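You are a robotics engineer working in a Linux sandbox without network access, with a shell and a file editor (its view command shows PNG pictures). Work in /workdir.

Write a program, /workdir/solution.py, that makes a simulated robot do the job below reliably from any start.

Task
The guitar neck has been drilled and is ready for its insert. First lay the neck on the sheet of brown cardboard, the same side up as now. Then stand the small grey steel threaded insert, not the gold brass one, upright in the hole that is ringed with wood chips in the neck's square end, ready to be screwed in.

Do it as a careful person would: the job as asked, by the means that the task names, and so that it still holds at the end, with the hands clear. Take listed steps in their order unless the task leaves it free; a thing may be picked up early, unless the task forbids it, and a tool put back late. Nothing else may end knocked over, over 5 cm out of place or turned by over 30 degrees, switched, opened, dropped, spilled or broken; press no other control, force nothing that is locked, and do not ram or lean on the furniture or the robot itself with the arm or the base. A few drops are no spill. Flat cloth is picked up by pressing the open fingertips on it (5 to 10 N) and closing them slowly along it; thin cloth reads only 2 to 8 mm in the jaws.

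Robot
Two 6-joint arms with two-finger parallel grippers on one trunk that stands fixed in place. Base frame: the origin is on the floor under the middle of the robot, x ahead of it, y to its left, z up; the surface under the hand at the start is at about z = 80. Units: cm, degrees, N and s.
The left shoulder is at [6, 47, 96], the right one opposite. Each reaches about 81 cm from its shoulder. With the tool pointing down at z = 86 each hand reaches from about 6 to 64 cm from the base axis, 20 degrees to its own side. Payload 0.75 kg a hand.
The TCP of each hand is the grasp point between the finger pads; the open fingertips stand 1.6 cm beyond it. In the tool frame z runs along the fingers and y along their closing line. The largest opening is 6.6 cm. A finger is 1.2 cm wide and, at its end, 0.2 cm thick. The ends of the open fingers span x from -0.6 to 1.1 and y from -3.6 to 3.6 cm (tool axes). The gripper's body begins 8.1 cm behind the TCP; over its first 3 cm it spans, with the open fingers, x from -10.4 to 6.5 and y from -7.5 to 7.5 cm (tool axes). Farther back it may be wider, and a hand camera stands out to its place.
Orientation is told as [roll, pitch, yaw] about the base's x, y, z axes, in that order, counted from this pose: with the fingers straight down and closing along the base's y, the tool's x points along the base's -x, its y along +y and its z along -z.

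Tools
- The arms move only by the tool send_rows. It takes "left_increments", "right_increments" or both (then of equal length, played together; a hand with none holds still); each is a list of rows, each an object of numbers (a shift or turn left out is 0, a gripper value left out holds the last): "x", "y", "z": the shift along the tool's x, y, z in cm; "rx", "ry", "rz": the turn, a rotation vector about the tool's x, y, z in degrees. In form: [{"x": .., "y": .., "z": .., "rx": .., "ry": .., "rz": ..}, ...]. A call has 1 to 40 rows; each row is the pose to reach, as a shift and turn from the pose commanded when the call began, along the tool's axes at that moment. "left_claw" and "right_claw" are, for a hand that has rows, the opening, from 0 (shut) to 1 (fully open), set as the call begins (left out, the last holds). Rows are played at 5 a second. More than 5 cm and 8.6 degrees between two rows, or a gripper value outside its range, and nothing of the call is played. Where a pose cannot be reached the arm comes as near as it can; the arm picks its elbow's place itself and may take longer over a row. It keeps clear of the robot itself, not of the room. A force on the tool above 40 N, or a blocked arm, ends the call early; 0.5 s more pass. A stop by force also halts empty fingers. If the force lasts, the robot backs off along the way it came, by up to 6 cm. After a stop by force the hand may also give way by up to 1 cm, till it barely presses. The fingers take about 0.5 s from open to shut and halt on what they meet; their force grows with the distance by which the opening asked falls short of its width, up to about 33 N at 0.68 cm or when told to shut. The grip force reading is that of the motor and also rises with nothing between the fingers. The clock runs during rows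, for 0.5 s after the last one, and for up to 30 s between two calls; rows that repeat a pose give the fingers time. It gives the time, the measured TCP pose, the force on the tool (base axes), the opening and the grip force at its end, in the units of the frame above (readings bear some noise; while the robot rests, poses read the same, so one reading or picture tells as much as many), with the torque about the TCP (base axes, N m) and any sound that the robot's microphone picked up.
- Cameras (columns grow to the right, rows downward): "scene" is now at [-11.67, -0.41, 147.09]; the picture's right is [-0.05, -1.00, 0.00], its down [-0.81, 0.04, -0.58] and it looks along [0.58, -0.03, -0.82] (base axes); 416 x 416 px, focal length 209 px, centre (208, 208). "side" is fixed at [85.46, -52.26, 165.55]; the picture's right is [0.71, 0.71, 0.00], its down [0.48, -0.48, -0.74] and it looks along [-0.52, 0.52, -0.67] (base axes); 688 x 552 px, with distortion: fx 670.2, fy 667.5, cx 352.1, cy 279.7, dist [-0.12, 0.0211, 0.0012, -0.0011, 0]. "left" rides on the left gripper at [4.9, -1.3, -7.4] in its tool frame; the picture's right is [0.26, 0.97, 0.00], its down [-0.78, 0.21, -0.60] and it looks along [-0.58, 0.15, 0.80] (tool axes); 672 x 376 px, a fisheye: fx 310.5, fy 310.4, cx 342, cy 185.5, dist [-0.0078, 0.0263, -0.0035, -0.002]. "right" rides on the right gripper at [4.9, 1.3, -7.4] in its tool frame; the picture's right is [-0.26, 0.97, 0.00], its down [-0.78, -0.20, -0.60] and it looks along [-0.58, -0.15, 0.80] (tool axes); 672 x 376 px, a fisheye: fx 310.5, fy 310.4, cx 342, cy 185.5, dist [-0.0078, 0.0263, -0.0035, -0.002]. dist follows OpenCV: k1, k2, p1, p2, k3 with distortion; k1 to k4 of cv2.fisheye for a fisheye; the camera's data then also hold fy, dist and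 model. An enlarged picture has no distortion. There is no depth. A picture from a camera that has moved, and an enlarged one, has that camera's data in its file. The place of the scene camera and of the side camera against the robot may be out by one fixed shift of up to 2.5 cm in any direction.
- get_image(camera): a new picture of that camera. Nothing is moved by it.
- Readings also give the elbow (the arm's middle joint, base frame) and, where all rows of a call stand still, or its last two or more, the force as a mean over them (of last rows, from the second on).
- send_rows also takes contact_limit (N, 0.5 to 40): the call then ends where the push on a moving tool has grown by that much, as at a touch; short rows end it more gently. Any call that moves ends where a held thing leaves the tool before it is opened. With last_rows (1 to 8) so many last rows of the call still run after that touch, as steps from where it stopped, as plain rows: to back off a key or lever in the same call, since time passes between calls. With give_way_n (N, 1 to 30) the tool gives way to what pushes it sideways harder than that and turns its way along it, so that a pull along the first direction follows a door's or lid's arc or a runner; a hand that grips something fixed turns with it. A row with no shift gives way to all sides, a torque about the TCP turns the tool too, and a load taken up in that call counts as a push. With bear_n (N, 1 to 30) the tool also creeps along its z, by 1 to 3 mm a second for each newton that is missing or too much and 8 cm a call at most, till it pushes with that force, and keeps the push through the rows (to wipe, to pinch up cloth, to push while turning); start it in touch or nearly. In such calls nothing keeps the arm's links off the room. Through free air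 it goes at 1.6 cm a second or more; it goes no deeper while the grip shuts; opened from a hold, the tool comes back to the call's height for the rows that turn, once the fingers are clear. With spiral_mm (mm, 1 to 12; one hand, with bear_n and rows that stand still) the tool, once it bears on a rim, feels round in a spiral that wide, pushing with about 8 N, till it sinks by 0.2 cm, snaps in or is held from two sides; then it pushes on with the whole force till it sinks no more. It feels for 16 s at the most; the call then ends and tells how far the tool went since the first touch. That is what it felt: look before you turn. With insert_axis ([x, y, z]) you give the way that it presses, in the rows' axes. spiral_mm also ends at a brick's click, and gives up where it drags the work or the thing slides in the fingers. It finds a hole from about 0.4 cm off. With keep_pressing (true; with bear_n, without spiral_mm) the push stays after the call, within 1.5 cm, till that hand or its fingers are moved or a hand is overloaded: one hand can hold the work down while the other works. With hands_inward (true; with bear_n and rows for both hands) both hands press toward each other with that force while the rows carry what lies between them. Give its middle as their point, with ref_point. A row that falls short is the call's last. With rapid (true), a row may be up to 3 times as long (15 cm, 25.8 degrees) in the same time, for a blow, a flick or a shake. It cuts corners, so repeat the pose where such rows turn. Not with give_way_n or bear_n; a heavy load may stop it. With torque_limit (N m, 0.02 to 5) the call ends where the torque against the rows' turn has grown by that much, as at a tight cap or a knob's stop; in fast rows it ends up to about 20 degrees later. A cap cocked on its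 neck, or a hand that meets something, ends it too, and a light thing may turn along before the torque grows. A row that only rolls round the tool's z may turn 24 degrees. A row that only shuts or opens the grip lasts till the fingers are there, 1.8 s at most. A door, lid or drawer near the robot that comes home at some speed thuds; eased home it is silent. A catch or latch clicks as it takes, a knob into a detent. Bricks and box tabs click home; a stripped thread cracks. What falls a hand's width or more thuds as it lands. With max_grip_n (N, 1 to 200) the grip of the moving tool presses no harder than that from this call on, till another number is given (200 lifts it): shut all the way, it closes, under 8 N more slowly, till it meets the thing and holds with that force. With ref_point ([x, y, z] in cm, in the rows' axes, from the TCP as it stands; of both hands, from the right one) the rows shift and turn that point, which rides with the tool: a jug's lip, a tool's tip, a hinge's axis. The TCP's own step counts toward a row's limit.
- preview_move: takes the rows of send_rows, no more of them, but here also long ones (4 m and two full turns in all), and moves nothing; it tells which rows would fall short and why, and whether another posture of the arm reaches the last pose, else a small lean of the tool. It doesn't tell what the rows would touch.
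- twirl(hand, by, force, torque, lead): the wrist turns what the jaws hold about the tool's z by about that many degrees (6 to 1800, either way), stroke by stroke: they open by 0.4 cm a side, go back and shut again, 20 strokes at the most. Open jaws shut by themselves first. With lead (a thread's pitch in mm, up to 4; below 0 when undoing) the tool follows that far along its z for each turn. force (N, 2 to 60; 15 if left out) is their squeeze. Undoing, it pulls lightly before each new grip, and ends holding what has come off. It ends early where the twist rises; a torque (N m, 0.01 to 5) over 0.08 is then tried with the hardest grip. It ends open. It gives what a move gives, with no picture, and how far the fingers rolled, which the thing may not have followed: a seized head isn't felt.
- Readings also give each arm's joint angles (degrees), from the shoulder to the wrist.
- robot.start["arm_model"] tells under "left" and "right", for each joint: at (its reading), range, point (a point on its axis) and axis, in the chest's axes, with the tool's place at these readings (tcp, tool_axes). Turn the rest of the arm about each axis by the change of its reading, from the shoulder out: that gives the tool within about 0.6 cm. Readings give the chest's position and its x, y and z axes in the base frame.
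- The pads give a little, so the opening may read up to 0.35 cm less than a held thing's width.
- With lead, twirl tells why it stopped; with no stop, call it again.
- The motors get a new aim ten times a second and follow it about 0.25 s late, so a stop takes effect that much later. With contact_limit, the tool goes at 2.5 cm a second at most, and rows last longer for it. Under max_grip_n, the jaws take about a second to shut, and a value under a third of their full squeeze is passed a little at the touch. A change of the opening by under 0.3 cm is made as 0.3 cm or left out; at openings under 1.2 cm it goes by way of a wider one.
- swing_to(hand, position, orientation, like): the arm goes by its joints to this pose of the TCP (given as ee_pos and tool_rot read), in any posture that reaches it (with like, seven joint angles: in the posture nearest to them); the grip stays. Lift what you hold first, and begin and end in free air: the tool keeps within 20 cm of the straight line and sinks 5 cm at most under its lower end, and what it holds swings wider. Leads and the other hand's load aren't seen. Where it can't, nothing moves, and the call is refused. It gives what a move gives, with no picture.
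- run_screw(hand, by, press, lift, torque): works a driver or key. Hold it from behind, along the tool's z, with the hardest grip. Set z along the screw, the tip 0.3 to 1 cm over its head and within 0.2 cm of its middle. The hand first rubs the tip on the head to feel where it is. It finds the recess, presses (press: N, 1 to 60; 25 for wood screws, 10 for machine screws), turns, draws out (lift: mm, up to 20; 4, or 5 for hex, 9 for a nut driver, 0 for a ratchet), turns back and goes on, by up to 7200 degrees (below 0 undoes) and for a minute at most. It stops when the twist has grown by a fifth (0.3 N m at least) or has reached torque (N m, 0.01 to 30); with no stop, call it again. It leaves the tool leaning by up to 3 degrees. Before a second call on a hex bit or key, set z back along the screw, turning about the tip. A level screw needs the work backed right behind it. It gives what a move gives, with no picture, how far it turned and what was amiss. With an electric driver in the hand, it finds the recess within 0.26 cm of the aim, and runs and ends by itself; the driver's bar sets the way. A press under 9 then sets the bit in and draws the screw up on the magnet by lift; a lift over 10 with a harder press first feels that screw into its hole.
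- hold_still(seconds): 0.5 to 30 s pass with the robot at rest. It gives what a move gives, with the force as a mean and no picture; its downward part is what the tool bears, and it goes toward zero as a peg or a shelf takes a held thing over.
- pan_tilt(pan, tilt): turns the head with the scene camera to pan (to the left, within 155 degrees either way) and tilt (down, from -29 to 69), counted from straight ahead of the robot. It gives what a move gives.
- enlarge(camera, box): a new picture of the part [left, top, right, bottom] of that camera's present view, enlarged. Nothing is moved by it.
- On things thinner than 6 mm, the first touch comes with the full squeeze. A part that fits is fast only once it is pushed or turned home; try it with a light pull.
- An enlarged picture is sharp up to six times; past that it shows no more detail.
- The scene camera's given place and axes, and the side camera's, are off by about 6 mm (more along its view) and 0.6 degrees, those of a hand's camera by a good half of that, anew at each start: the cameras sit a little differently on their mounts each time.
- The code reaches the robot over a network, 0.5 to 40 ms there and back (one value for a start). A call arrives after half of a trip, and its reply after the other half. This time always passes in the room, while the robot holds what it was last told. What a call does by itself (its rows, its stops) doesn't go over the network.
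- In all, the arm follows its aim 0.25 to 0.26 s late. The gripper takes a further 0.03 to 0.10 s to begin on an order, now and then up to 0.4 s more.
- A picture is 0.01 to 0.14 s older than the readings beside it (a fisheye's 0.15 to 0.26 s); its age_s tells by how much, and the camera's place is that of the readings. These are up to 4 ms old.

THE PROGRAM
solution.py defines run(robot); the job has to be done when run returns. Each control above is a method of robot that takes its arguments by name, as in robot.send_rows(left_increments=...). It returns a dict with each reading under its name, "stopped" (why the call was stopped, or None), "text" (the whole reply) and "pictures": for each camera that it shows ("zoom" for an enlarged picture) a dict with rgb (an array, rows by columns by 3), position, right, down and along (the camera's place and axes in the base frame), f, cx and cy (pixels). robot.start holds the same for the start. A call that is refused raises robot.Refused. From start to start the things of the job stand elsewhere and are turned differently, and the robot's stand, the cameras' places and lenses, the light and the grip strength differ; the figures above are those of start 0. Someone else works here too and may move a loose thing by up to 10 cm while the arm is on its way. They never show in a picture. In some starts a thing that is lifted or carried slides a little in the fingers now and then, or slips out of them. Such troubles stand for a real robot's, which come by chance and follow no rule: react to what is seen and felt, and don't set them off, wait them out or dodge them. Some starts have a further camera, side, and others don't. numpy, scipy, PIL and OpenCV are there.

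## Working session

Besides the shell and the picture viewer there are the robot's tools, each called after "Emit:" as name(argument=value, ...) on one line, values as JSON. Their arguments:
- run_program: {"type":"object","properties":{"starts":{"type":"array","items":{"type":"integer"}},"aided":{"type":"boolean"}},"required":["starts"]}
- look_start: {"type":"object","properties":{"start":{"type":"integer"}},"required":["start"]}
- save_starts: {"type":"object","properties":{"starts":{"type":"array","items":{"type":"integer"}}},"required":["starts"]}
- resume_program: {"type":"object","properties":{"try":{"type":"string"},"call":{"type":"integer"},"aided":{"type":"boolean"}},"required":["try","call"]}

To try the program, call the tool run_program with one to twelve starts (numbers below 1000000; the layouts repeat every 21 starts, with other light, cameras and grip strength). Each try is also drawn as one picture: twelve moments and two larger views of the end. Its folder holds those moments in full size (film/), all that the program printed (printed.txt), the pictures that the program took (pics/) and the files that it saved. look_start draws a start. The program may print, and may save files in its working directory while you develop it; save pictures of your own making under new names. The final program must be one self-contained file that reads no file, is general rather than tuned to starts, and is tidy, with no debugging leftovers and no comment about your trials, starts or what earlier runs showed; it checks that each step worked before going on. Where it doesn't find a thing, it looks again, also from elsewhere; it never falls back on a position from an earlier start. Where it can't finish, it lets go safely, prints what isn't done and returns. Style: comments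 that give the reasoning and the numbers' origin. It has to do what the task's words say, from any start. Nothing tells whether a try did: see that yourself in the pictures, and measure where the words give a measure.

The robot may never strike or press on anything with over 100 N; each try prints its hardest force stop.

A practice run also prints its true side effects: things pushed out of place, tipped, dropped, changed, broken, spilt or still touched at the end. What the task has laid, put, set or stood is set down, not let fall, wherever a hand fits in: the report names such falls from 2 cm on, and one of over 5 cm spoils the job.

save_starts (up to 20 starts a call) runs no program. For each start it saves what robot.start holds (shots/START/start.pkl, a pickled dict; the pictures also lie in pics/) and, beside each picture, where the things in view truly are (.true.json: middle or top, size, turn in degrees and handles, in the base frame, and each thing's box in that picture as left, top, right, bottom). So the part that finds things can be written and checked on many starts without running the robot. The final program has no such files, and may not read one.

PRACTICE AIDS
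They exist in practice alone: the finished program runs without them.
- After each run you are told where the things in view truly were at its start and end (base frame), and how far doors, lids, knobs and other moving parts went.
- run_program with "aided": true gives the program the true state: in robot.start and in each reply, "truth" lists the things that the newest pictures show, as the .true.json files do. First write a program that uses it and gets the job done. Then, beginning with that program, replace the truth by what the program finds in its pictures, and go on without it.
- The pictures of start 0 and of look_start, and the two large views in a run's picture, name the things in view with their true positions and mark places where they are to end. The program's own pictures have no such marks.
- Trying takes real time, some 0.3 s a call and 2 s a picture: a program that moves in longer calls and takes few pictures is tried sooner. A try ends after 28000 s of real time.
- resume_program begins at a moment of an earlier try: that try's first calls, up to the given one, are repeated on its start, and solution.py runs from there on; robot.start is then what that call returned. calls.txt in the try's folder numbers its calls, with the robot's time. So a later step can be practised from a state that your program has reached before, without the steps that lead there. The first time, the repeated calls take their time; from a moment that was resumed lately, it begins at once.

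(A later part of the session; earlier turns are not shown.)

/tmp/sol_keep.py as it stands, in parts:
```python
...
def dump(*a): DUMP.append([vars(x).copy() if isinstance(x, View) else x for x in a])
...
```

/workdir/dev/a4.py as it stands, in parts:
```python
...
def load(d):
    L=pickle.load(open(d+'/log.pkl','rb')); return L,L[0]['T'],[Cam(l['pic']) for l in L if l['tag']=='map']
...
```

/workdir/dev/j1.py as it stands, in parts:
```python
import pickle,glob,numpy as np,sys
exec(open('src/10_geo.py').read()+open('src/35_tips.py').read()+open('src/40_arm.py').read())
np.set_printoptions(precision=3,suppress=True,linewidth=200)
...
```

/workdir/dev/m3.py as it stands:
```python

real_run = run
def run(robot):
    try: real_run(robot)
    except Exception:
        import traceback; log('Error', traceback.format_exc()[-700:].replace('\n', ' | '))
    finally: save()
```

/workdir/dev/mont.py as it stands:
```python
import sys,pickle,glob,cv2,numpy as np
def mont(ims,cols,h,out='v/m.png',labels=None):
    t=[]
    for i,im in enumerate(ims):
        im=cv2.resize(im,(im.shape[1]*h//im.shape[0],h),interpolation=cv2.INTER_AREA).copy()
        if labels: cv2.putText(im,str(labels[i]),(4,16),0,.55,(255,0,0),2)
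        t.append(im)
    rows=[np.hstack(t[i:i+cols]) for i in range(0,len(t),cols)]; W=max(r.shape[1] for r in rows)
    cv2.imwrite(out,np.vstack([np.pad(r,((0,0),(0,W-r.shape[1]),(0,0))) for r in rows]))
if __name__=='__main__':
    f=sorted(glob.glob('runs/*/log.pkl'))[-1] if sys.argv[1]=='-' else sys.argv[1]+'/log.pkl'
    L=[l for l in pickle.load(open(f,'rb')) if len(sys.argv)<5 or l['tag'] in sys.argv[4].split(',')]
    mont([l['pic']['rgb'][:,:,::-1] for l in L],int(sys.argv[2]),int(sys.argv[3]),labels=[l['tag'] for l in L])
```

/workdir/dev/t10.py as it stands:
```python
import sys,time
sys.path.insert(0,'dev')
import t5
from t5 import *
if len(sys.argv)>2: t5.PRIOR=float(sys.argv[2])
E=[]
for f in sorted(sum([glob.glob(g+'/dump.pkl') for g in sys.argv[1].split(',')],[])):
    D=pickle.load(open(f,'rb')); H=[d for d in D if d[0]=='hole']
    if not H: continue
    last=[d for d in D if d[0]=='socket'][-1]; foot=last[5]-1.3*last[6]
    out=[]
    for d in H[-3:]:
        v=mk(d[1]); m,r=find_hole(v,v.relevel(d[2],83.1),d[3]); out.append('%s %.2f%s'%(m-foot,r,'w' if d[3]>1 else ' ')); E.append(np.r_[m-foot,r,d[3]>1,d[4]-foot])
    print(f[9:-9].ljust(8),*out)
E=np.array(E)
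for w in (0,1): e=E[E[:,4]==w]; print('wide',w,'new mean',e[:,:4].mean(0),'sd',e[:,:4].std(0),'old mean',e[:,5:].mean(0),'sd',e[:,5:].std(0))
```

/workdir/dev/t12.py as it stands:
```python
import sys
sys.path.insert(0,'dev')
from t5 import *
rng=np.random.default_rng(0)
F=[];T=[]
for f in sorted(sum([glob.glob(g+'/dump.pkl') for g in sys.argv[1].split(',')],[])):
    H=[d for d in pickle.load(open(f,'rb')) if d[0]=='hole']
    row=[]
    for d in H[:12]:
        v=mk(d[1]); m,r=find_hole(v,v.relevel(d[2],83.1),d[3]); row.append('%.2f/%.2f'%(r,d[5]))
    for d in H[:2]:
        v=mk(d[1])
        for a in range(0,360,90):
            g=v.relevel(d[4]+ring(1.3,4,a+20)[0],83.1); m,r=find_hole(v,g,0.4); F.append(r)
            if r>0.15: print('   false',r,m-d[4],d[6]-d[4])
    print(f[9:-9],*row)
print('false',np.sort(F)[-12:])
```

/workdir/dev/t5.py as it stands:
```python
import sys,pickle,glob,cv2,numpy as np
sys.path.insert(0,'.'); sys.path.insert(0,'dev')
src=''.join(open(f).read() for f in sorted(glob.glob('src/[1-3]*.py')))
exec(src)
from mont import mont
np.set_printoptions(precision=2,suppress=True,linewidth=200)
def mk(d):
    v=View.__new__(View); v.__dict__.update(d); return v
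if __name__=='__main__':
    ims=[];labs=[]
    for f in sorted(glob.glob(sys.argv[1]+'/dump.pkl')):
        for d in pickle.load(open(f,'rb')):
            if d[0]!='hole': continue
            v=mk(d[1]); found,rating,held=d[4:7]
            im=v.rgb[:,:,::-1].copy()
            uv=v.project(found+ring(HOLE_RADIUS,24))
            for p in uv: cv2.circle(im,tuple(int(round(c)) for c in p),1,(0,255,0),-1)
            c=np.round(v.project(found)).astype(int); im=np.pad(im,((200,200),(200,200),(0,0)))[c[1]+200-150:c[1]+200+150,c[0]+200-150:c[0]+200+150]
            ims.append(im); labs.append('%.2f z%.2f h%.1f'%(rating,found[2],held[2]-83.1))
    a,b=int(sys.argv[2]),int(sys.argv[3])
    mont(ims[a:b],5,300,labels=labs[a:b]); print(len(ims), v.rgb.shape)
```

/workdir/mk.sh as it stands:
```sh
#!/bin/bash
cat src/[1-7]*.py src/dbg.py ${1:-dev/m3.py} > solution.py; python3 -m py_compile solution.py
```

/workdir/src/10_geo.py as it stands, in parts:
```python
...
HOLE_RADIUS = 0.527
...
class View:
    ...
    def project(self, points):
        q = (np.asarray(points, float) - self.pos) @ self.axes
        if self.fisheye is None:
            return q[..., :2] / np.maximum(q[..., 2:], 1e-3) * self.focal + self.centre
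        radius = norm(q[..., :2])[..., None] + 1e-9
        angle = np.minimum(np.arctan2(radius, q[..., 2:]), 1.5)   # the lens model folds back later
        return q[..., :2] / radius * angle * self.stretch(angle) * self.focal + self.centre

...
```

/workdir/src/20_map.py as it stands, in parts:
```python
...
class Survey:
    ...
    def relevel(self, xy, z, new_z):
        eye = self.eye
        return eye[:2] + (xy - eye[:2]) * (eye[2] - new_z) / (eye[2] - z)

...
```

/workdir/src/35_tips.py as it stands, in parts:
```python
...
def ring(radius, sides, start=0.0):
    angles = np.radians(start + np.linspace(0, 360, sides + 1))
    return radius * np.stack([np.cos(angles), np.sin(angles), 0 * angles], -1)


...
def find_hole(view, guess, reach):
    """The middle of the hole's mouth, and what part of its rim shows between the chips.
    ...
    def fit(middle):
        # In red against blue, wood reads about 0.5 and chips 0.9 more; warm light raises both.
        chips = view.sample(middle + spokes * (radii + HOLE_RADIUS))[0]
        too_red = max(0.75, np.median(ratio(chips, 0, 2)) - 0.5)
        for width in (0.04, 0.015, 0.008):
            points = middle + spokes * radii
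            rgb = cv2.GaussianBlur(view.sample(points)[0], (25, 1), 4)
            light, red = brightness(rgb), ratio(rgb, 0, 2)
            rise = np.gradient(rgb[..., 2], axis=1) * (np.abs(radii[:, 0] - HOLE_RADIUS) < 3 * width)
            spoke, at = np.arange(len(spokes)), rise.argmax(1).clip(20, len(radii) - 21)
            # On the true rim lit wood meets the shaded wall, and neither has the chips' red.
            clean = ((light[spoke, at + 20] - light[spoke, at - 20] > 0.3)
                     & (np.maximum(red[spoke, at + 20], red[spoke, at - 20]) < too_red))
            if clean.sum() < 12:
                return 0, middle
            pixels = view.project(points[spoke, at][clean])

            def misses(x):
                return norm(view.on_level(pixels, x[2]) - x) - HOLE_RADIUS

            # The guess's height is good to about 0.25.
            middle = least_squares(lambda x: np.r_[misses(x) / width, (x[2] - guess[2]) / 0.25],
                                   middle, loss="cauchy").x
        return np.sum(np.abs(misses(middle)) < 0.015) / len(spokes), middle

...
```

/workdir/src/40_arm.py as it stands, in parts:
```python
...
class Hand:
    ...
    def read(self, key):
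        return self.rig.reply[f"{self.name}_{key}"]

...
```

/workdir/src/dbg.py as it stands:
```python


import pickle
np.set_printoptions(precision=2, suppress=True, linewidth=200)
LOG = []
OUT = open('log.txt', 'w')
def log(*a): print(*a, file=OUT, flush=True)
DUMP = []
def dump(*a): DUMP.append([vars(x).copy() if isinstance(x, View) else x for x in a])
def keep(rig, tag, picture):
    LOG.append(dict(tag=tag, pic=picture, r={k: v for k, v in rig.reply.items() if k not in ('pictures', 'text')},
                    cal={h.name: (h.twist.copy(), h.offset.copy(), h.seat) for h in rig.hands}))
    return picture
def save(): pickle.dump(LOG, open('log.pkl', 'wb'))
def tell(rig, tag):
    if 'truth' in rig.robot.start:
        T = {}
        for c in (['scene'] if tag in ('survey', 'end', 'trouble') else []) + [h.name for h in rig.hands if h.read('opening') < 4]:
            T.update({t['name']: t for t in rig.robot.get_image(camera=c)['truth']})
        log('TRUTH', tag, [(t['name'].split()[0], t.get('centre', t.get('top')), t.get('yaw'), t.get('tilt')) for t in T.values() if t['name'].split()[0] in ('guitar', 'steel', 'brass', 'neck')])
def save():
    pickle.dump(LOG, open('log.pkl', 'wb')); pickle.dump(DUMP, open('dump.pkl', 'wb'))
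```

Emit:
run_program(starts=[107,101], aided=true)

```text
start 107: the program ran to its end; ended at 190 s after 140 calls; force stops 0; side effects: none; picture: runs/036_start107/film.png
truly, at the start (base frame, cm): guitar neck middle [23.9, 39.6, 81.3], turned 89.0 degrees; cardboard sheet middle [55.6, 5.2, 80.2], turned 92.0 degrees; steel threaded insert middle [46.9, -4.1, 81.0], turned 92.0 degrees; neck heel hole top [23.7, 13.3, 80.9], turned 89.0 degrees; brass threaded insert middle [46.6, 5.9, 81.0], turned 92.0 degrees; black neck bolt middle [35.0, 65.0, 83.6], turned -90.0 degrees; mahogany trial block middle [35.0, 65.0, 81.4], turned -90.0 degrees; long hex key middle [48.3, 70.0, 81.0], turned -90.0 degrees
truly, at the end (base frame, cm): guitar neck middle [53.4, 10.3, 81.7], turned 86.0 degrees; cardboard sheet middle [55.6, 5.2, 80.2], turned 92.0 degrees; steel threaded insert middle [51.6, -16.0, 83.7], turned 94.0 degrees; neck heel hole top [51.6, -16.0, 81.3], turned 86.0 degrees; black neck bolt middle [35.0, 65.0, 83.6], turned -90.0 degrees; mahogany trial block middle [35.0, 65.0, 81.4], turned -90.0 degrees; plywood board middle [62.6, -55.1, 97.8], turned -90.0 degrees; grip mat middle [63.5, -56.5, 97.2], its own corners [[50.2, -36.0, 97.2], [50.2, -76.1, 97.2], [71.0, -77.4, 97.2], [80.0, -36.0, 97.2]], 100% lying open; drill chuck middle [65.0, -55.0, 118.1], turned to 0.0 degrees (shut 0.0, open 360.0); long hex key middle [48.3, 70.0, 81.0], turned -90.0 degrees; drill press table middle [64.5, -55.6, 95.4], slid to 0.0 (shut 0.0, open 4.0); quill lock lever middle [63.9, -47.5, 128.0], turned to 70.0 degrees (shut 0.0, open 70.0); vise jaw middle [20.8, 83.0, 85.8], slid to 8.0 (shut 0.0, open 9.0); drill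 quill middle [65.0, -55.0, 128.9], slid to 0.0 (shut 0.0, open 6.0)
truly, parts that move: vise jaw slides from 0 (shut) to 90 (open) mm: 80 at the start, 80 to 80 on the way, 80 at the end; drill chuck turns from 0 (shut) to 360 (open) degrees: 0 at the start, 0 to 0 on the way, 0 at the end; drill press table slides from 0 (shut) to 40 (open) mm: 0 at the start, 0 to 0 on the way, 0 at the end; quill lock lever turns from 0 (shut) to 70 (open) degrees: 70 at the start, 70 to 70 on the way, 70 at the end; drill quill slides from 0 (shut) to 60 (open) mm: 0 at the start, 0 to 0 on the way, 0 at the end; drill press switch turns from -25 (shut) to 25 (open) degrees: -25 at the start, -25 to -25 on the way, -25 at the end; vise handle turns from 0 (shut) to 8100 (open) degrees: 7200 at the start, 7200 to 7200 on the way, 7200 at the end; left bench drawer slides from 0 (shut) to 340 (open) mm: 0 at the start, 0 to 0 on the way, 0 at the end

start 101: the program ran to its end; ended at 960 s after 718 calls; force stops 0; side effects: none; picture: runs/036_start101/film.png
truly, at the start (base frame, cm): guitar neck middle [28.1, 20.2, 81.3], turned 96.0 degrees; cardboard sheet middle [57.8, 0.4, 80.2], turned -84.0 degrees; steel threaded insert middle [65.8, 10.3, 81.0], turned -84.0 degrees; neck heel hole top [30.8, -6.0, 80.9], turned 96.0 degrees; brass threaded insert middle [66.9, 0.3, 81.0], turned -84.0 degrees
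truly, at the end (base frame, cm): guitar neck middle [51.0, 4.7, 81.7], turned 84.0 degrees; cardboard sheet middle [57.9, 0.4, 80.2], turned -84.0 degrees; steel threaded insert middle [45.2, 0.7, 81.0], turned -97.0 degrees; neck heel hole top [48.1, -21.5, 81.3], turned 84.0 degrees; black neck bolt middle [35.0, 60.0, 83.6], turned -90.0 degrees; mahogany trial block middle [35.0, 60.0, 81.4], turned -90.0 degrees; long hex key middle [48.3, 65.0, 81.0], turned -90.0 degrees; plywood board middle [62.6, -60.1, 97.8], turned -90.0 degrees; drill press switch middle [56.7, -59.3, 133.2], turned to -25.0 degrees (shut -25.0, open 25.0); grip mat middle [63.5, -61.5, 97.2], its own corners [[50.2, -41.0, 97.2], [50.2, -81.1, 97.2], [71.0, -82.3, 97.2], [80.0, -41.0, 97.2]], 100% lying open; drill chuck middle [65.0, -60.0, 118.1], turned to 0.0 degrees (shut 0.0, open 360.0); quill lock lever middle [63.9, -52.4, 128.0], turned to 70.0 degrees (shut 0.0, open 70.0); drill press table middle [64.5, -60.6, 95.4], slid to 0.0 (shut 0.0, open 4.0); drill quill middle [65.0, -60.0, 128.9], slid to 0.0 (shut 0.0, open 6.0)
truly, parts that move: vise jaw slides from 0 (shut) to 90 (open) mm: 80 at the start, 80 to 80 on the way, 80 at the end; vise handle turns from 0 (shut) to 8100 (open) degrees: 7200 at the start, 7200 to 7200 on the way, 7200 at the end; drill chuck turns from 0 (shut) to 360 (open) degrees: 0 at the start, 0 to 0 on the way, 0 at the end; quill lock lever turns from 0 (shut) to 70 (open) degrees: 70 at the start, 70 to 70 on the way, 70 at the end; drill press table slides from 0 (shut) to 40 (open) mm: 0 at the start, 0 to 0 on the way, 0 at the end; drill quill slides from 0 (shut) to 60 (open) mm: 0 at the start, 0 to 0 on the way, 0 at the end; drill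 press switch turns from -25 (shut) to 25 (open) degrees: -25 at the start, -25 to -25 on the way, -25 at the end; sixth tuner post turns from -720 (shut) to 720 (open) degrees: -0 at the start, -0 to -0 on the way, -0 at the end
Looking again: a move was cut short: stopped in row 8 (left hand): the held thing left the tool; the commanded pose is now the measured one.
Looking again: a move was cut short: stopped in row 8 (left hand): the held thing left the tool; the commanded pose is now the measured one.
Looking again: a move was cut short: stopped in row 5 (right hand): the held thing left the tool; the commanded pose is now the measured one.
Looking again: a move was cut short: stopped in row 8 (left hand): the held thing left the tool; the commanded pose is now the measured one.
Looking again: the hole is not to be seen.
Looking again: the hole is not to be seen.
Looking again: the hole is not to be seen.
Looking again: the hole is not to be seen.
Looking again: the steel insert is not where it was expected.
Looking again: the steel insert is not where it was expected.
Looking again: the hole is not to be seen.
Not done: the steel insert does not stand in the hole.
```

```bash
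cd /workdir; grep -E "^grip.* 3[0-9]\.[0-9],|STOP|TRUTH trouble|^plan" runs/036_start101/log.txt | head -20 | sed -E 's/(\.[0-9][0-9])[0-9]+/\1/g; s/the commanded pose is now the measured one//; s/array//g; s/\(.steel.*//' | cut -c1-190; echo old; grep -E "^grip.* 3[0-9]\.[0-9],|^plan" runs/032_start101/log.txt | cut -c1-190; python3 dev/t5.py 'runs/036_start101' 0 5
```

```text
plan 3.27 [ 48.62 -20.31] 83.5 [np.int64(10), np.int64(10)]
grip [('right', 5.51, 33.1, ([31.58, -8.  , 80.57])), ('left', 4.33, 32.3, ([27.56, 33.25, 80.51]))]
STOP stopped in row 8 (left hand): the held thing left the tool;  [('right', ([31.43, -8.07, 83.61]), 5.51), ('left', ([27.65, 33.16, 84.03]), 0.0)]
TRUTH trouble [('guitar', [28.0, 20.0, 81.3], 96.0, 0), 
plan 3.29 [ 48.62 -20.31] 83.5 [np.int64(10), np.int64(10)]
grip [('right', 5.51, 33.5, ([31.3 , -8.15, 80.52])), ('left', 4.33, 32.8, ([27.48, 33.15, 80.57]))]
STOP stopped in row 8 (left hand): the held thing left the tool;  [('right', ([31.22, -8.19, 83.71]), 5.51), ('left', ([27.53, 33.12, 83.99]), 0.0)]
TRUTH trouble [('guitar', [27.8, 19.9, 81.3], 96.0, 0), 
plan 3.30 [ 48.42 -20.33] 83.5 [np.int64(10), np.int64(10)]
grip [('right', 5.51, 32.7, ([31.17, -8.35, 80.55])), ('left', 4.33, 33.0, ([27.22, 32.88, 80.56]))]
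STOP stopped in row 5 (right hand): the held thing left the tool;  [('right', ([ 33.19, -16.34,  83.91]), 0.0), ('left', ([30.2 , 24.96, 83.76]), 4.33)]
TRUTH trouble [('guitar', [30.3, 12.3, 81.3], 94.0, 0), 
plan 3.22 [ 48.62 -20.31] 83.5 [np.int64(10), np.int64(10)]
grip [('right', 5.51, 33.3, ([ 32.97, -16.03,  80.47])), ('left', 4.33, 33.5, ([29.99, 25.4 , 80.48]))]
STOP stopped in row 8 (left hand): the held thing left the tool;  [('right', ([ 32.87, -15.96,  83.41]), 5.51), ('left', ([30.09, 25.36, 83.83]), 0.0)]
TRUTH trouble [('guitar', [30.2, 12.2, 81.3], 94.0, 0), 
plan 3.24 [ 48.62 -20.31] 83.5 [np.int64(10), np.int64(10)]
grip [('right', 5.51, 33.0, ([ 32.66, -15.93,  80.51])), ('left', 4.33, 33.2, ([29.98, 25.45, 80.56]))]
TRUTH trouble [('guitar', [51.0, 4.6, 81.7], 84.0, 0), 
TRUTH trouble [('guitar', [51.0, 4.6, 81.7], 84.0, 0), 
old
plan 3.2825541115898345 [ 48.62 -20.31] 83.5 [np.int64(10), np.int64(10)]
grip [('right', 5.51, 32.9, array([31.52, -7.96, 80.57])), ('left', 4.33, 32.6, array([27.61, 33.23, 80.55]))]
40 (672, 672, 3)
```

View /workdir/v/m.png

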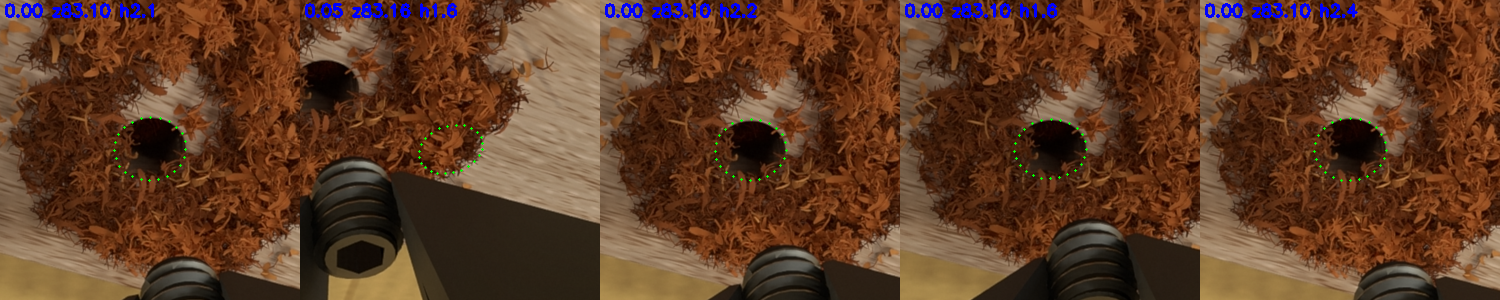

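```bash
cd /workdir; python3 - <<'EOF'
def sub(s, a, b):
    assert s.count(a) == 1, a
    return s.replace(a, b)
p='src/35_tips.py'; s=open(p).read()
s=sub(s,'''            # On the true rim lit wood meets the shaded wall, and neither has the chips' red.
            clean = ((light[spoke, at + 20] - light[spoke, at - 20] > 0.3)
                     & (np.maximum(red[spoke, at + 20], red[spoke, at - 20]) < too_red))
''','''            inner, outer = (spoke, at - 20), (spoke, at + 20)
            # On the true rim bare wood meets the shaded wall, or the dark depth of the hole.
            contrast = light[outer] - light[inner]
            clean = (red[outer] < too_red) & (contrast > np.where(red[inner] < too_red, 0.3, 1.2))
''')
open(p,'w').write(s)
p='dev/t12.py'; s=open(p).read()
s=s.replace("row.append('%.2f/%.2f'%(r,d[5]))","row.append('%.2f'%r)")
open(p,'w').write(s)
EOF
cat > dev/t19.py <<'EOF'
import sys
sys.path.insert(0,'dev')
from t5 import *
H=[d for d in pickle.load(open(sys.argv[1]+'/dump.pkl','rb')) if d[0]=='hole']
ims=[];labs=[]
for d in H[:16]:
    v=mk(d[1]); m,r=find_hole(v,v.relevel(d[2],83.1),d[3]); print('%.2f'%r,m,end=' | ')
for d in [H[i] for i in eval(sys.argv[2])]:
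    v=mk(d[1]); m,r=find_hole(v,v.relevel(d[2],83.1),d[3])
    im=v.rgb[:,:,::-1].copy(); c=np.round(v.project(m)).astype(int); K=4
    im=cv2.resize(np.pad(im,((200,200),(200,200),(0,0)))[c[1]+140:c[1]+260,c[0]+140:c[0]+260],None,fx=K,fy=K,interpolation=cv2.INTER_CUBIC)
    for p in (v.project(m+ring(HOLE_RADIUS,24))-c+60.5)*K: cv2.circle(im,tuple(int(x) for x in p),1,(0,255,0),-1)
    ims.append(im); labs.append('%.2f'%r)
mont(ims,3,420,labels=labs)
EOF
python3 dev/t19.py runs/036_start101 '(0,1,4)'
```

```text
0.30 [ 48.46 -20.88  83.08] | 0.29 [ 48.48 -20.9   83.05] | 0.29 [ 48.49 -20.89  83.12] | 0.30 [ 48.5  -20.92  83.06] | 0.30 [ 48.47 -20.91  83.08] | 0.31 [ 48.5  -20.91  83.02] | 0.32 [ 48.47 -20.9   83.11] | 0.30 [ 48.48 -20.91  83.03] | 0.31 [ 48.51 -20.99  83.02] | 0.30 [ 48.47 -21.04  83.1 ] | 0.30 [ 48.49 -20.99  83.1 ] | 0.30 [ 48.48 -21.04  83.13] | 0.30 [ 48.48 -21.01  83.11] | 0.30 [ 48.48 -21.04  83.12] | 0.31 [ 48.5  -20.98  83.12] | 0.30 [ 48.5  -21.02  83.07] | 
```

View /workdir/v/m.png

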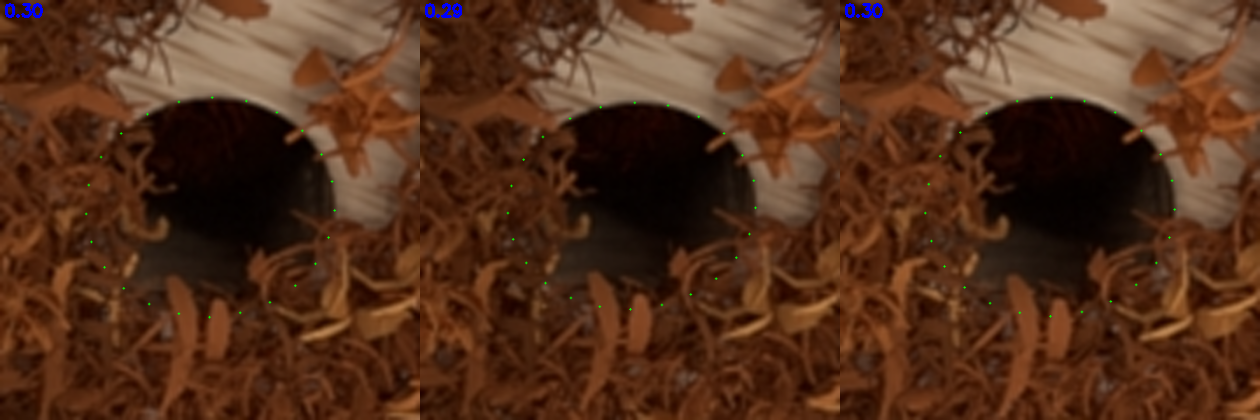

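```bash
cd /workdir; python3 dev/t10.py 'runs/02[6-9]*,runs/03[0-4]*' 2>&1 | tail -2; ./mk.sh
```

```text
wide 0 new mean [-0.02  0.    0.05  0.5 ] sd [0.06 0.06 0.05 0.08] old mean [-0.02 -0.    0.06] sd [0.08 0.06 0.09]
wide 1 new mean [ 0.06 -0.02  0.09  0.52] sd [0.25 0.13 0.37 0.07] old mean [ 0.05  0.   -0.03] sd [0.07 0.04 0.07]
```

Emit:
run_program(starts=[101,2,105,111], aided=true)

```text
start 101: the program ran to its end; ended at 246 s after 190 calls; force stops 0; side effects: none; picture: runs/037_start101/film.png
truly, at the start (base frame, cm): guitar neck middle [28.1, 20.2, 81.3], turned 96.0 degrees; cardboard sheet middle [57.8, 0.4, 80.2], turned -84.0 degrees; steel threaded insert middle [65.8, 10.3, 81.0], turned -84.0 degrees; neck heel hole top [30.8, -6.0, 80.9], turned 96.0 degrees; brass threaded insert middle [66.9, 0.3, 81.0], turned -84.0 degrees
truly, at the end (base frame, cm): guitar neck middle [50.9, 5.0, 81.7], turned 84.0 degrees; cardboard sheet middle [57.8, 0.4, 80.2], turned -84.0 degrees; steel threaded insert middle [48.0, -21.2, 83.7], turned -99.0 degrees; neck heel hole top [48.0, -21.2, 81.3], turned 84.0 degrees; black neck bolt middle [35.0, 60.0, 83.6], turned -90.0 degrees; mahogany trial block middle [35.0, 60.0, 81.4], turned -90.0 degrees; long hex key middle [48.3, 65.0, 81.0], turned -90.0 degrees; vise jaw middle [20.8, 78.0, 85.8], slid to 8.0 (shut 0.0, open 9.0); plywood board middle [62.6, -60.1, 97.8], turned -90.0 degrees; grip mat middle [63.5, -61.5, 97.2], its own corners [[50.2, -41.0, 97.2], [50.2, -81.1, 97.2], [71.0, -82.3, 97.2], [80.0, -41.0, 97.2]], 100% lying open; drill chuck middle [65.0, -60.0, 118.1], turned to 0.0 degrees (shut 0.0, open 360.0); quill lock lever middle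 [63.9, -52.4, 128.0], turned to 70.0 degrees (shut 0.0, open 70.0); drill press table middle [64.5, -60.6, 95.4], slid to 0.0 (shut 0.0, open 4.0); vise handle middle [12.1, 78.0, 84.0], turned to 7200.0 degrees (shut 0.0, open 8100.0); drill quill middle [65.0, -60.0, 128.9], slid to 0.0 (shut 0.0, open 6.0)
truly, parts that move: vise jaw slides from 0 (shut) to 90 (open) mm: 80 at the start, 80 to 80 on the way, 80 at the end; vise handle turns from 0 (shut) to 8100 (open) degrees: 7200 at the start, 7200 to 7200 on the way, 7200 at the end; drill chuck turns from 0 (shut) to 360 (open) degrees: 0 at the start, 0 to 0 on the way, 0 at the end; quill lock lever turns from 0 (shut) to 70 (open) degrees: 70 at the start, 70 to 70 on the way, 70 at the end; drill press table slides from 0 (shut) to 40 (open) mm: 0 at the start, 0 to 0 on the way, 0 at the end; drill quill slides from 0 (shut) to 60 (open) mm: 0 at the start, 0 to 0 on the way, 0 at the end; sixth tuner post turns from -720 (shut) to 720 (open) degrees: -0 at the start, -0 to -0 on the way, -0 at the end; right bench drawer slides from 0 (shut) to 340 (open) mm: 0 at the start, 0 to 0 on the way, 0 at the end
Looking again: a move was cut short: stopped in row 4 (right hand): the held thing left the tool; the commanded pose is now the measured one.

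start 2: the program ran to its end; ended at 554 s after 491 calls; force stops 0; side effects: none; picture: runs/037_start2/film.png
truly, at the start (base frame, cm): guitar neck middle [23.9, 39.6, 81.3], turned 89.0 degrees; cardboard sheet middle [55.6, 5.2, 80.2], turned 92.0 degrees; steel threaded insert middle [46.9, -4.1, 81.0], turned 92.0 degrees; neck heel hole top [23.7, 13.3, 80.9], turned 89.0 degrees; brass threaded insert middle [46.6, 5.9, 81.0], turned 92.0 degrees; black neck bolt middle [35.0, 65.0, 83.6], turned -90.0 degrees; mahogany trial block middle [35.0, 65.0, 81.4], turned -90.0 degrees; long hex key middle [48.3, 70.0, 81.0], turned -90.0 degrees
truly, at the end (base frame, cm): guitar neck middle [54.1, 9.9, 81.7], turned 84.0 degrees; cardboard sheet middle [55.8, 5.2, 80.2], turned 92.0 degrees; steel threaded insert middle [51.3, -16.3, 83.7], turned 95.0 degrees; neck heel hole top [51.3, -16.3, 81.3], turned 84.0 degrees; black neck bolt middle [35.0, 65.0, 83.6], turned -90.0 degrees; mahogany trial block middle [35.0, 65.0, 81.4], turned -90.0 degrees; plywood board middle [62.6, -55.1, 97.8], turned -90.0 degrees; drill press switch middle [56.6, -54.3, 133.2], turned to -25.0 degrees (shut -25.0, open 25.0); grip mat middle [63.5, -56.5, 97.2], its own corners [[50.2, -36.0, 97.2], [50.2, -76.1, 97.2], [71.0, -77.4, 97.2], [80.0, -36.0, 97.2]], 100% lying open; drill chuck middle [65.0, -55.0, 118.1], turned to 0.0 degrees (shut 0.0, open 360.0); long hex key middle [48.3, 70.0, 81.0], turned -90.0 degrees; drill press table middle [64.5, -55.6, 95.4], slid to 0.0 (shut 0.0, open 4.0); quill lock lever middle [63.9, -47.5, 128.0], turned to 70.0 degrees (shut 0.0, open 70.0); drill quill middle [65.0, -55.0, 128.9], slid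 to 0.0 (shut 0.0, open 6.0); vise jaw middle [20.8, 83.0, 85.8], slid to 8.0 (shut 0.0, open 9.0)
truly, parts that move: vise jaw slides from 0 (shut) to 90 (open) mm: 80 at the start, 80 to 80 on the way, 80 at the end; drill press switch turns from -25 (shut) to 25 (open) degrees: -25 at the start, -25 to -25 on the way, -25 at the end; drill chuck turns from 0 (shut) to 360 (open) degrees: 0 at the start, 0 to 0 on the way, 0 at the end; drill press table slides from 0 (shut) to 40 (open) mm: 0 at the start, 0 to 0 on the way, 0 at the end; quill lock lever turns from 0 (shut) to 70 (open) degrees: 70 at the start, 70 to 70 on the way, 70 at the end; drill quill slides from 0 (shut) to 60 (open) mm: 0 at the start, 0 to 0 on the way, 0 at the end; vise handle turns from 0 (shut) to 8100 (open) degrees: 7200 at the start, 7200 to 7200 on the way, 7200 at the end; left bench drawer slides from 0 (shut) to 340 (open) mm: 0 at the start, 0 to 0 on the way, 0 at the end
Looking again: a move was cut short: stopped in row 7 (right hand): the held thing left the tool; the commanded pose is now the measured one.
Looking again: a move was cut short: stopped in row 6 (right hand): the held thing left the tool; the commanded pose is now the measured one.
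Looking again: the hole is not to be seen.
Looking again: the hole is not to be seen.
Looking again: the hole is not to be seen.
Looking again: the hole is not to be seen.
Looking again: the hole is not to be seen.

start 105: the program ran to its end; ended at 343 s after 255 calls; force stops 0; side effects: none; picture: runs/037_start105/film.png
truly, at the start (base frame, cm): guitar neck middle [26.2, -9.5, 81.3], turned -92.0 degrees; cardboard sheet middle [58.2, 0.2, 80.2], turned 88.0 degrees; steel threaded insert middle [49.0, -8.6, 81.0], turned 88.0 degrees; neck heel hole top [27.3, 16.8, 80.9], turned -92.0 degrees; brass threaded insert middle [49.2, 1.4, 81.0], turned 88.0 degrees; right bench drawer middle [42.2, -13.0, 67.8], slid to 0.0 (shut 0.0, open 34.0)
truly, at the end (base frame, cm): guitar neck middle [54.9, -2.8, 81.7], turned -92.0 degrees; cardboard sheet middle [58.2, 0.2, 80.2], turned 88.0 degrees; steel threaded insert middle [55.9, 23.5, 83.7], turned 104.0 degrees; neck heel hole top [55.9, 23.5, 81.3], turned -92.0 degrees; black neck bolt middle [35.0, 65.0, 83.6], turned -90.0 degrees; mahogany trial block middle [35.0, 65.0, 81.4], turned -90.0 degrees; plywood board middle [62.6, -55.1, 97.8], turned -90.0 degrees; drill press switch middle [56.6, -54.3, 133.2], turned to -25.0 degrees (shut -25.0, open 25.0); grip mat middle [63.5, -56.5, 97.2], its own corners [[50.2, -36.0, 97.2], [50.2, -76.1, 97.2], [71.0, -77.4, 97.2], [80.0, -36.0, 97.2]], 100% lying open; long hex key middle [48.3, 70.0, 81.0], turned -90.0 degrees; drill chuck middle [65.0, -55.0, 118.1], turned to 0.0 degrees (shut 0.0, open 360.0); drill press table middle [64.5, -55.6, 95.4], slid to 0.0 (shut 0.0, open 4.0); quill lock lever middle [63.9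, -47.5, 128.0], turned to 70.0 degrees (shut 0.0, open 70.0); vise jaw middle [20.8, 83.0, 85.8], slid to 8.0 (shut 0.0, open 9.0); drill quill middle [65.0, -55.0, 128.9], slid to 0.0 (shut 0.0, open 6.0); left bench drawer middle [42.2, 45.0, 67.8], slid to 0.0 (shut 0.0, open 34.0)
truly, parts that move: right bench drawer slides from 0 (shut) to 340 (open) mm: 0 at the start, 0 to 0 on the way, 0 at the end; vise jaw slides from 0 (shut) to 90 (open) mm: 80 at the start, 80 to 80 on the way, 80 at the end; left bench drawer slides from 0 (shut) to 340 (open) mm: 0 at the start, 0 to 0 on the way, 0 at the end; drill press switch turns from -25 (shut) to 25 (open) degrees: -25 at the start, -25 to -25 on the way, -25 at the end; drill chuck turns from 0 (shut) to 360 (open) degrees: 0 at the start, 0 to 0 on the way, 0 at the end; drill press table slides from 0 (shut) to 40 (open) mm: 0 at the start, 0 to 0 on the way, 0 at the end; quill lock lever turns from 0 (shut) to 70 (open) degrees: 70 at the start, 70 to 70 on the way, 70 at the end; drill quill slides from 0 (shut) to 60 (open) mm: 0 at the start, 0 to 0 on the way, 0 at the end
Looking again: a move was cut short: stopped in row 4 (left hand): the held thing left the tool; the commanded pose is now the measured one.
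Looking again: a move was cut short: stopped in row 5 (left hand): the held thing left the tool; the commanded pose is now the measured one.
Looking again: a move was cut short: stopped in row 1 (right hand): the held thing left the tool; the commanded pose is now the measured one.

start 111: the program ran to its end; ended at 190 s after 144 calls; force stops 0; side effects: none; picture: runs/037_start111/film.png
truly, at the start (base frame, cm): guitar neck middle [31.3, -27.1, 81.3], turned -84.0 degrees; cardboard sheet middle [59.8, 6.2, 80.2], turned 94.0 degrees; steel threaded insert middle [51.5, -3.5, 81.0], turned 94.0 degrees; neck heel hole top [28.7, -0.9, 80.9], turned -84.0 degrees; brass threaded insert middle [50.8, 6.5, 81.0], turned 94.0 degrees; right bench drawer middle [42.2, -13.0, 67.8], slid to 0.0 (shut 0.0, open 34.0); plywood board middle [62.6, -55.1, 97.8], turned -90.0 degrees; grip mat middle [63.5, -56.5, 97.2], its own corners [[50.2, -36.0, 97.2], [50.2, -76.1, 97.2], [71.0, -77.4, 97.2], [80.0, -36.0, 97.2]], 100% lying open; quill lock lever middle [63.9, -47.5, 128.0], turned to 70.0 degrees (shut 0.0, open 70.0)
truly, at the end (base frame, cm): guitar neck middle [57.9, 4.0, 81.7], turned -93.0 degrees; cardboard sheet middle [59.8, 6.2, 80.2], turned 94.0 degrees; steel threaded insert middle [59.4, 30.3, 83.7], turned 128.0 degrees; neck heel hole top [59.4, 30.3, 81.3], turned -93.0 degrees; black neck bolt middle [35.0, 65.0, 83.6], turned -90.0 degrees; mahogany trial block middle [35.0, 65.0, 81.4], turned -90.0 degrees; plywood board middle [62.6, -55.1, 97.8], turned -90.0 degrees; long hex key middle [48.3, 70.0, 81.0], turned -90.0 degrees; grip mat middle [63.5, -56.5, 97.2], its own corners [[50.2, -36.0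, 97.2], [50.2, -76.1, 97.2], [71.0, -77.4, 97.2], [80.0, -36.0, 97.2]], 100% lying open; drill chuck middle [65.0, -55.0, 118.1], turned to 0.0 degrees (shut 0.0, open 360.0); drill press table middle [64.5, -55.6, 95.4], slid to 0.0 (shut 0.0, open 4.0); quill lock lever middle [63.9, -47.5, 128.0], turned to 70.0 degrees (shut 0.0, open 70.0); vise jaw middle [20.8, 83.0, 85.8], slid to 8.0 (shut 0.0, open 9.0); drill quill middle [65.0, -55.0, 128.9], slid to 0.0 (shut 0.0, open 6.0); left bench drawer middle [42.2, 45.0, 67.8], slid to 0.0 (shut 0.0, open 34.0)
truly, parts that move: right bench drawer slides from 0 (shut) to 340 (open) mm: 0 at the start, 0 to 0 on the way, 0 at the end; quill lock lever turns from 0 (shut) to 70 (open) degrees: 70 at the start, 70 to 70 on the way, 70 at the end; vise jaw slides from 0 (shut) to 90 (open) mm: 80 at the start, 80 to 80 on the way, 80 at the end; left bench drawer slides from 0 (shut) to 340 (open) mm: 0 at the start, 0 to 0 on the way, 0 at the end; drill chuck turns from 0 (shut) to 360 (open) degrees: 0 at the start, 0 to 0 on the way, 0 at the end; drill press table slides from 0 (shut) to 40 (open) mm: 0 at the start, 0 to 0 on the way, 0 at the end; drill quill slides from 0 (shut) to 60 (open) mm: 0 at the start, 0 to 0 on the way, 0 at the end
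```

```bash
cd /workdir; ls; wc -l src/*.py; cat mk.sh; ls runs | tail -20
```

```text
__pycache__
dev
mk.sh
pics
runs
shots
solution.py
src
start0
v
  197 src/10_geo.py
  170 src/20_map.py
   96 src/30_reg.py
  133 src/35_tips.py
  336 src/40_arm.py
  162 src/50_neck.py
  323 src/60_insert.py
   44 src/70_main.py
   22 src/dbg.py
 1483 total
#!/bin/bash
cat src/[1-7]*.py src/dbg.py ${1:-dev/m3.py} > solution.py; python3 -m py_compile solution.py
032_start105
032_start106
032_start107
032_start108
032_start109
032_start110
032_start111
033_start104
034_start102
034_start104
034_start107
034_start111
035_start102
035_start107
036_start101
036_start107
037_start101
037_start105
037_start111
037_start2
```

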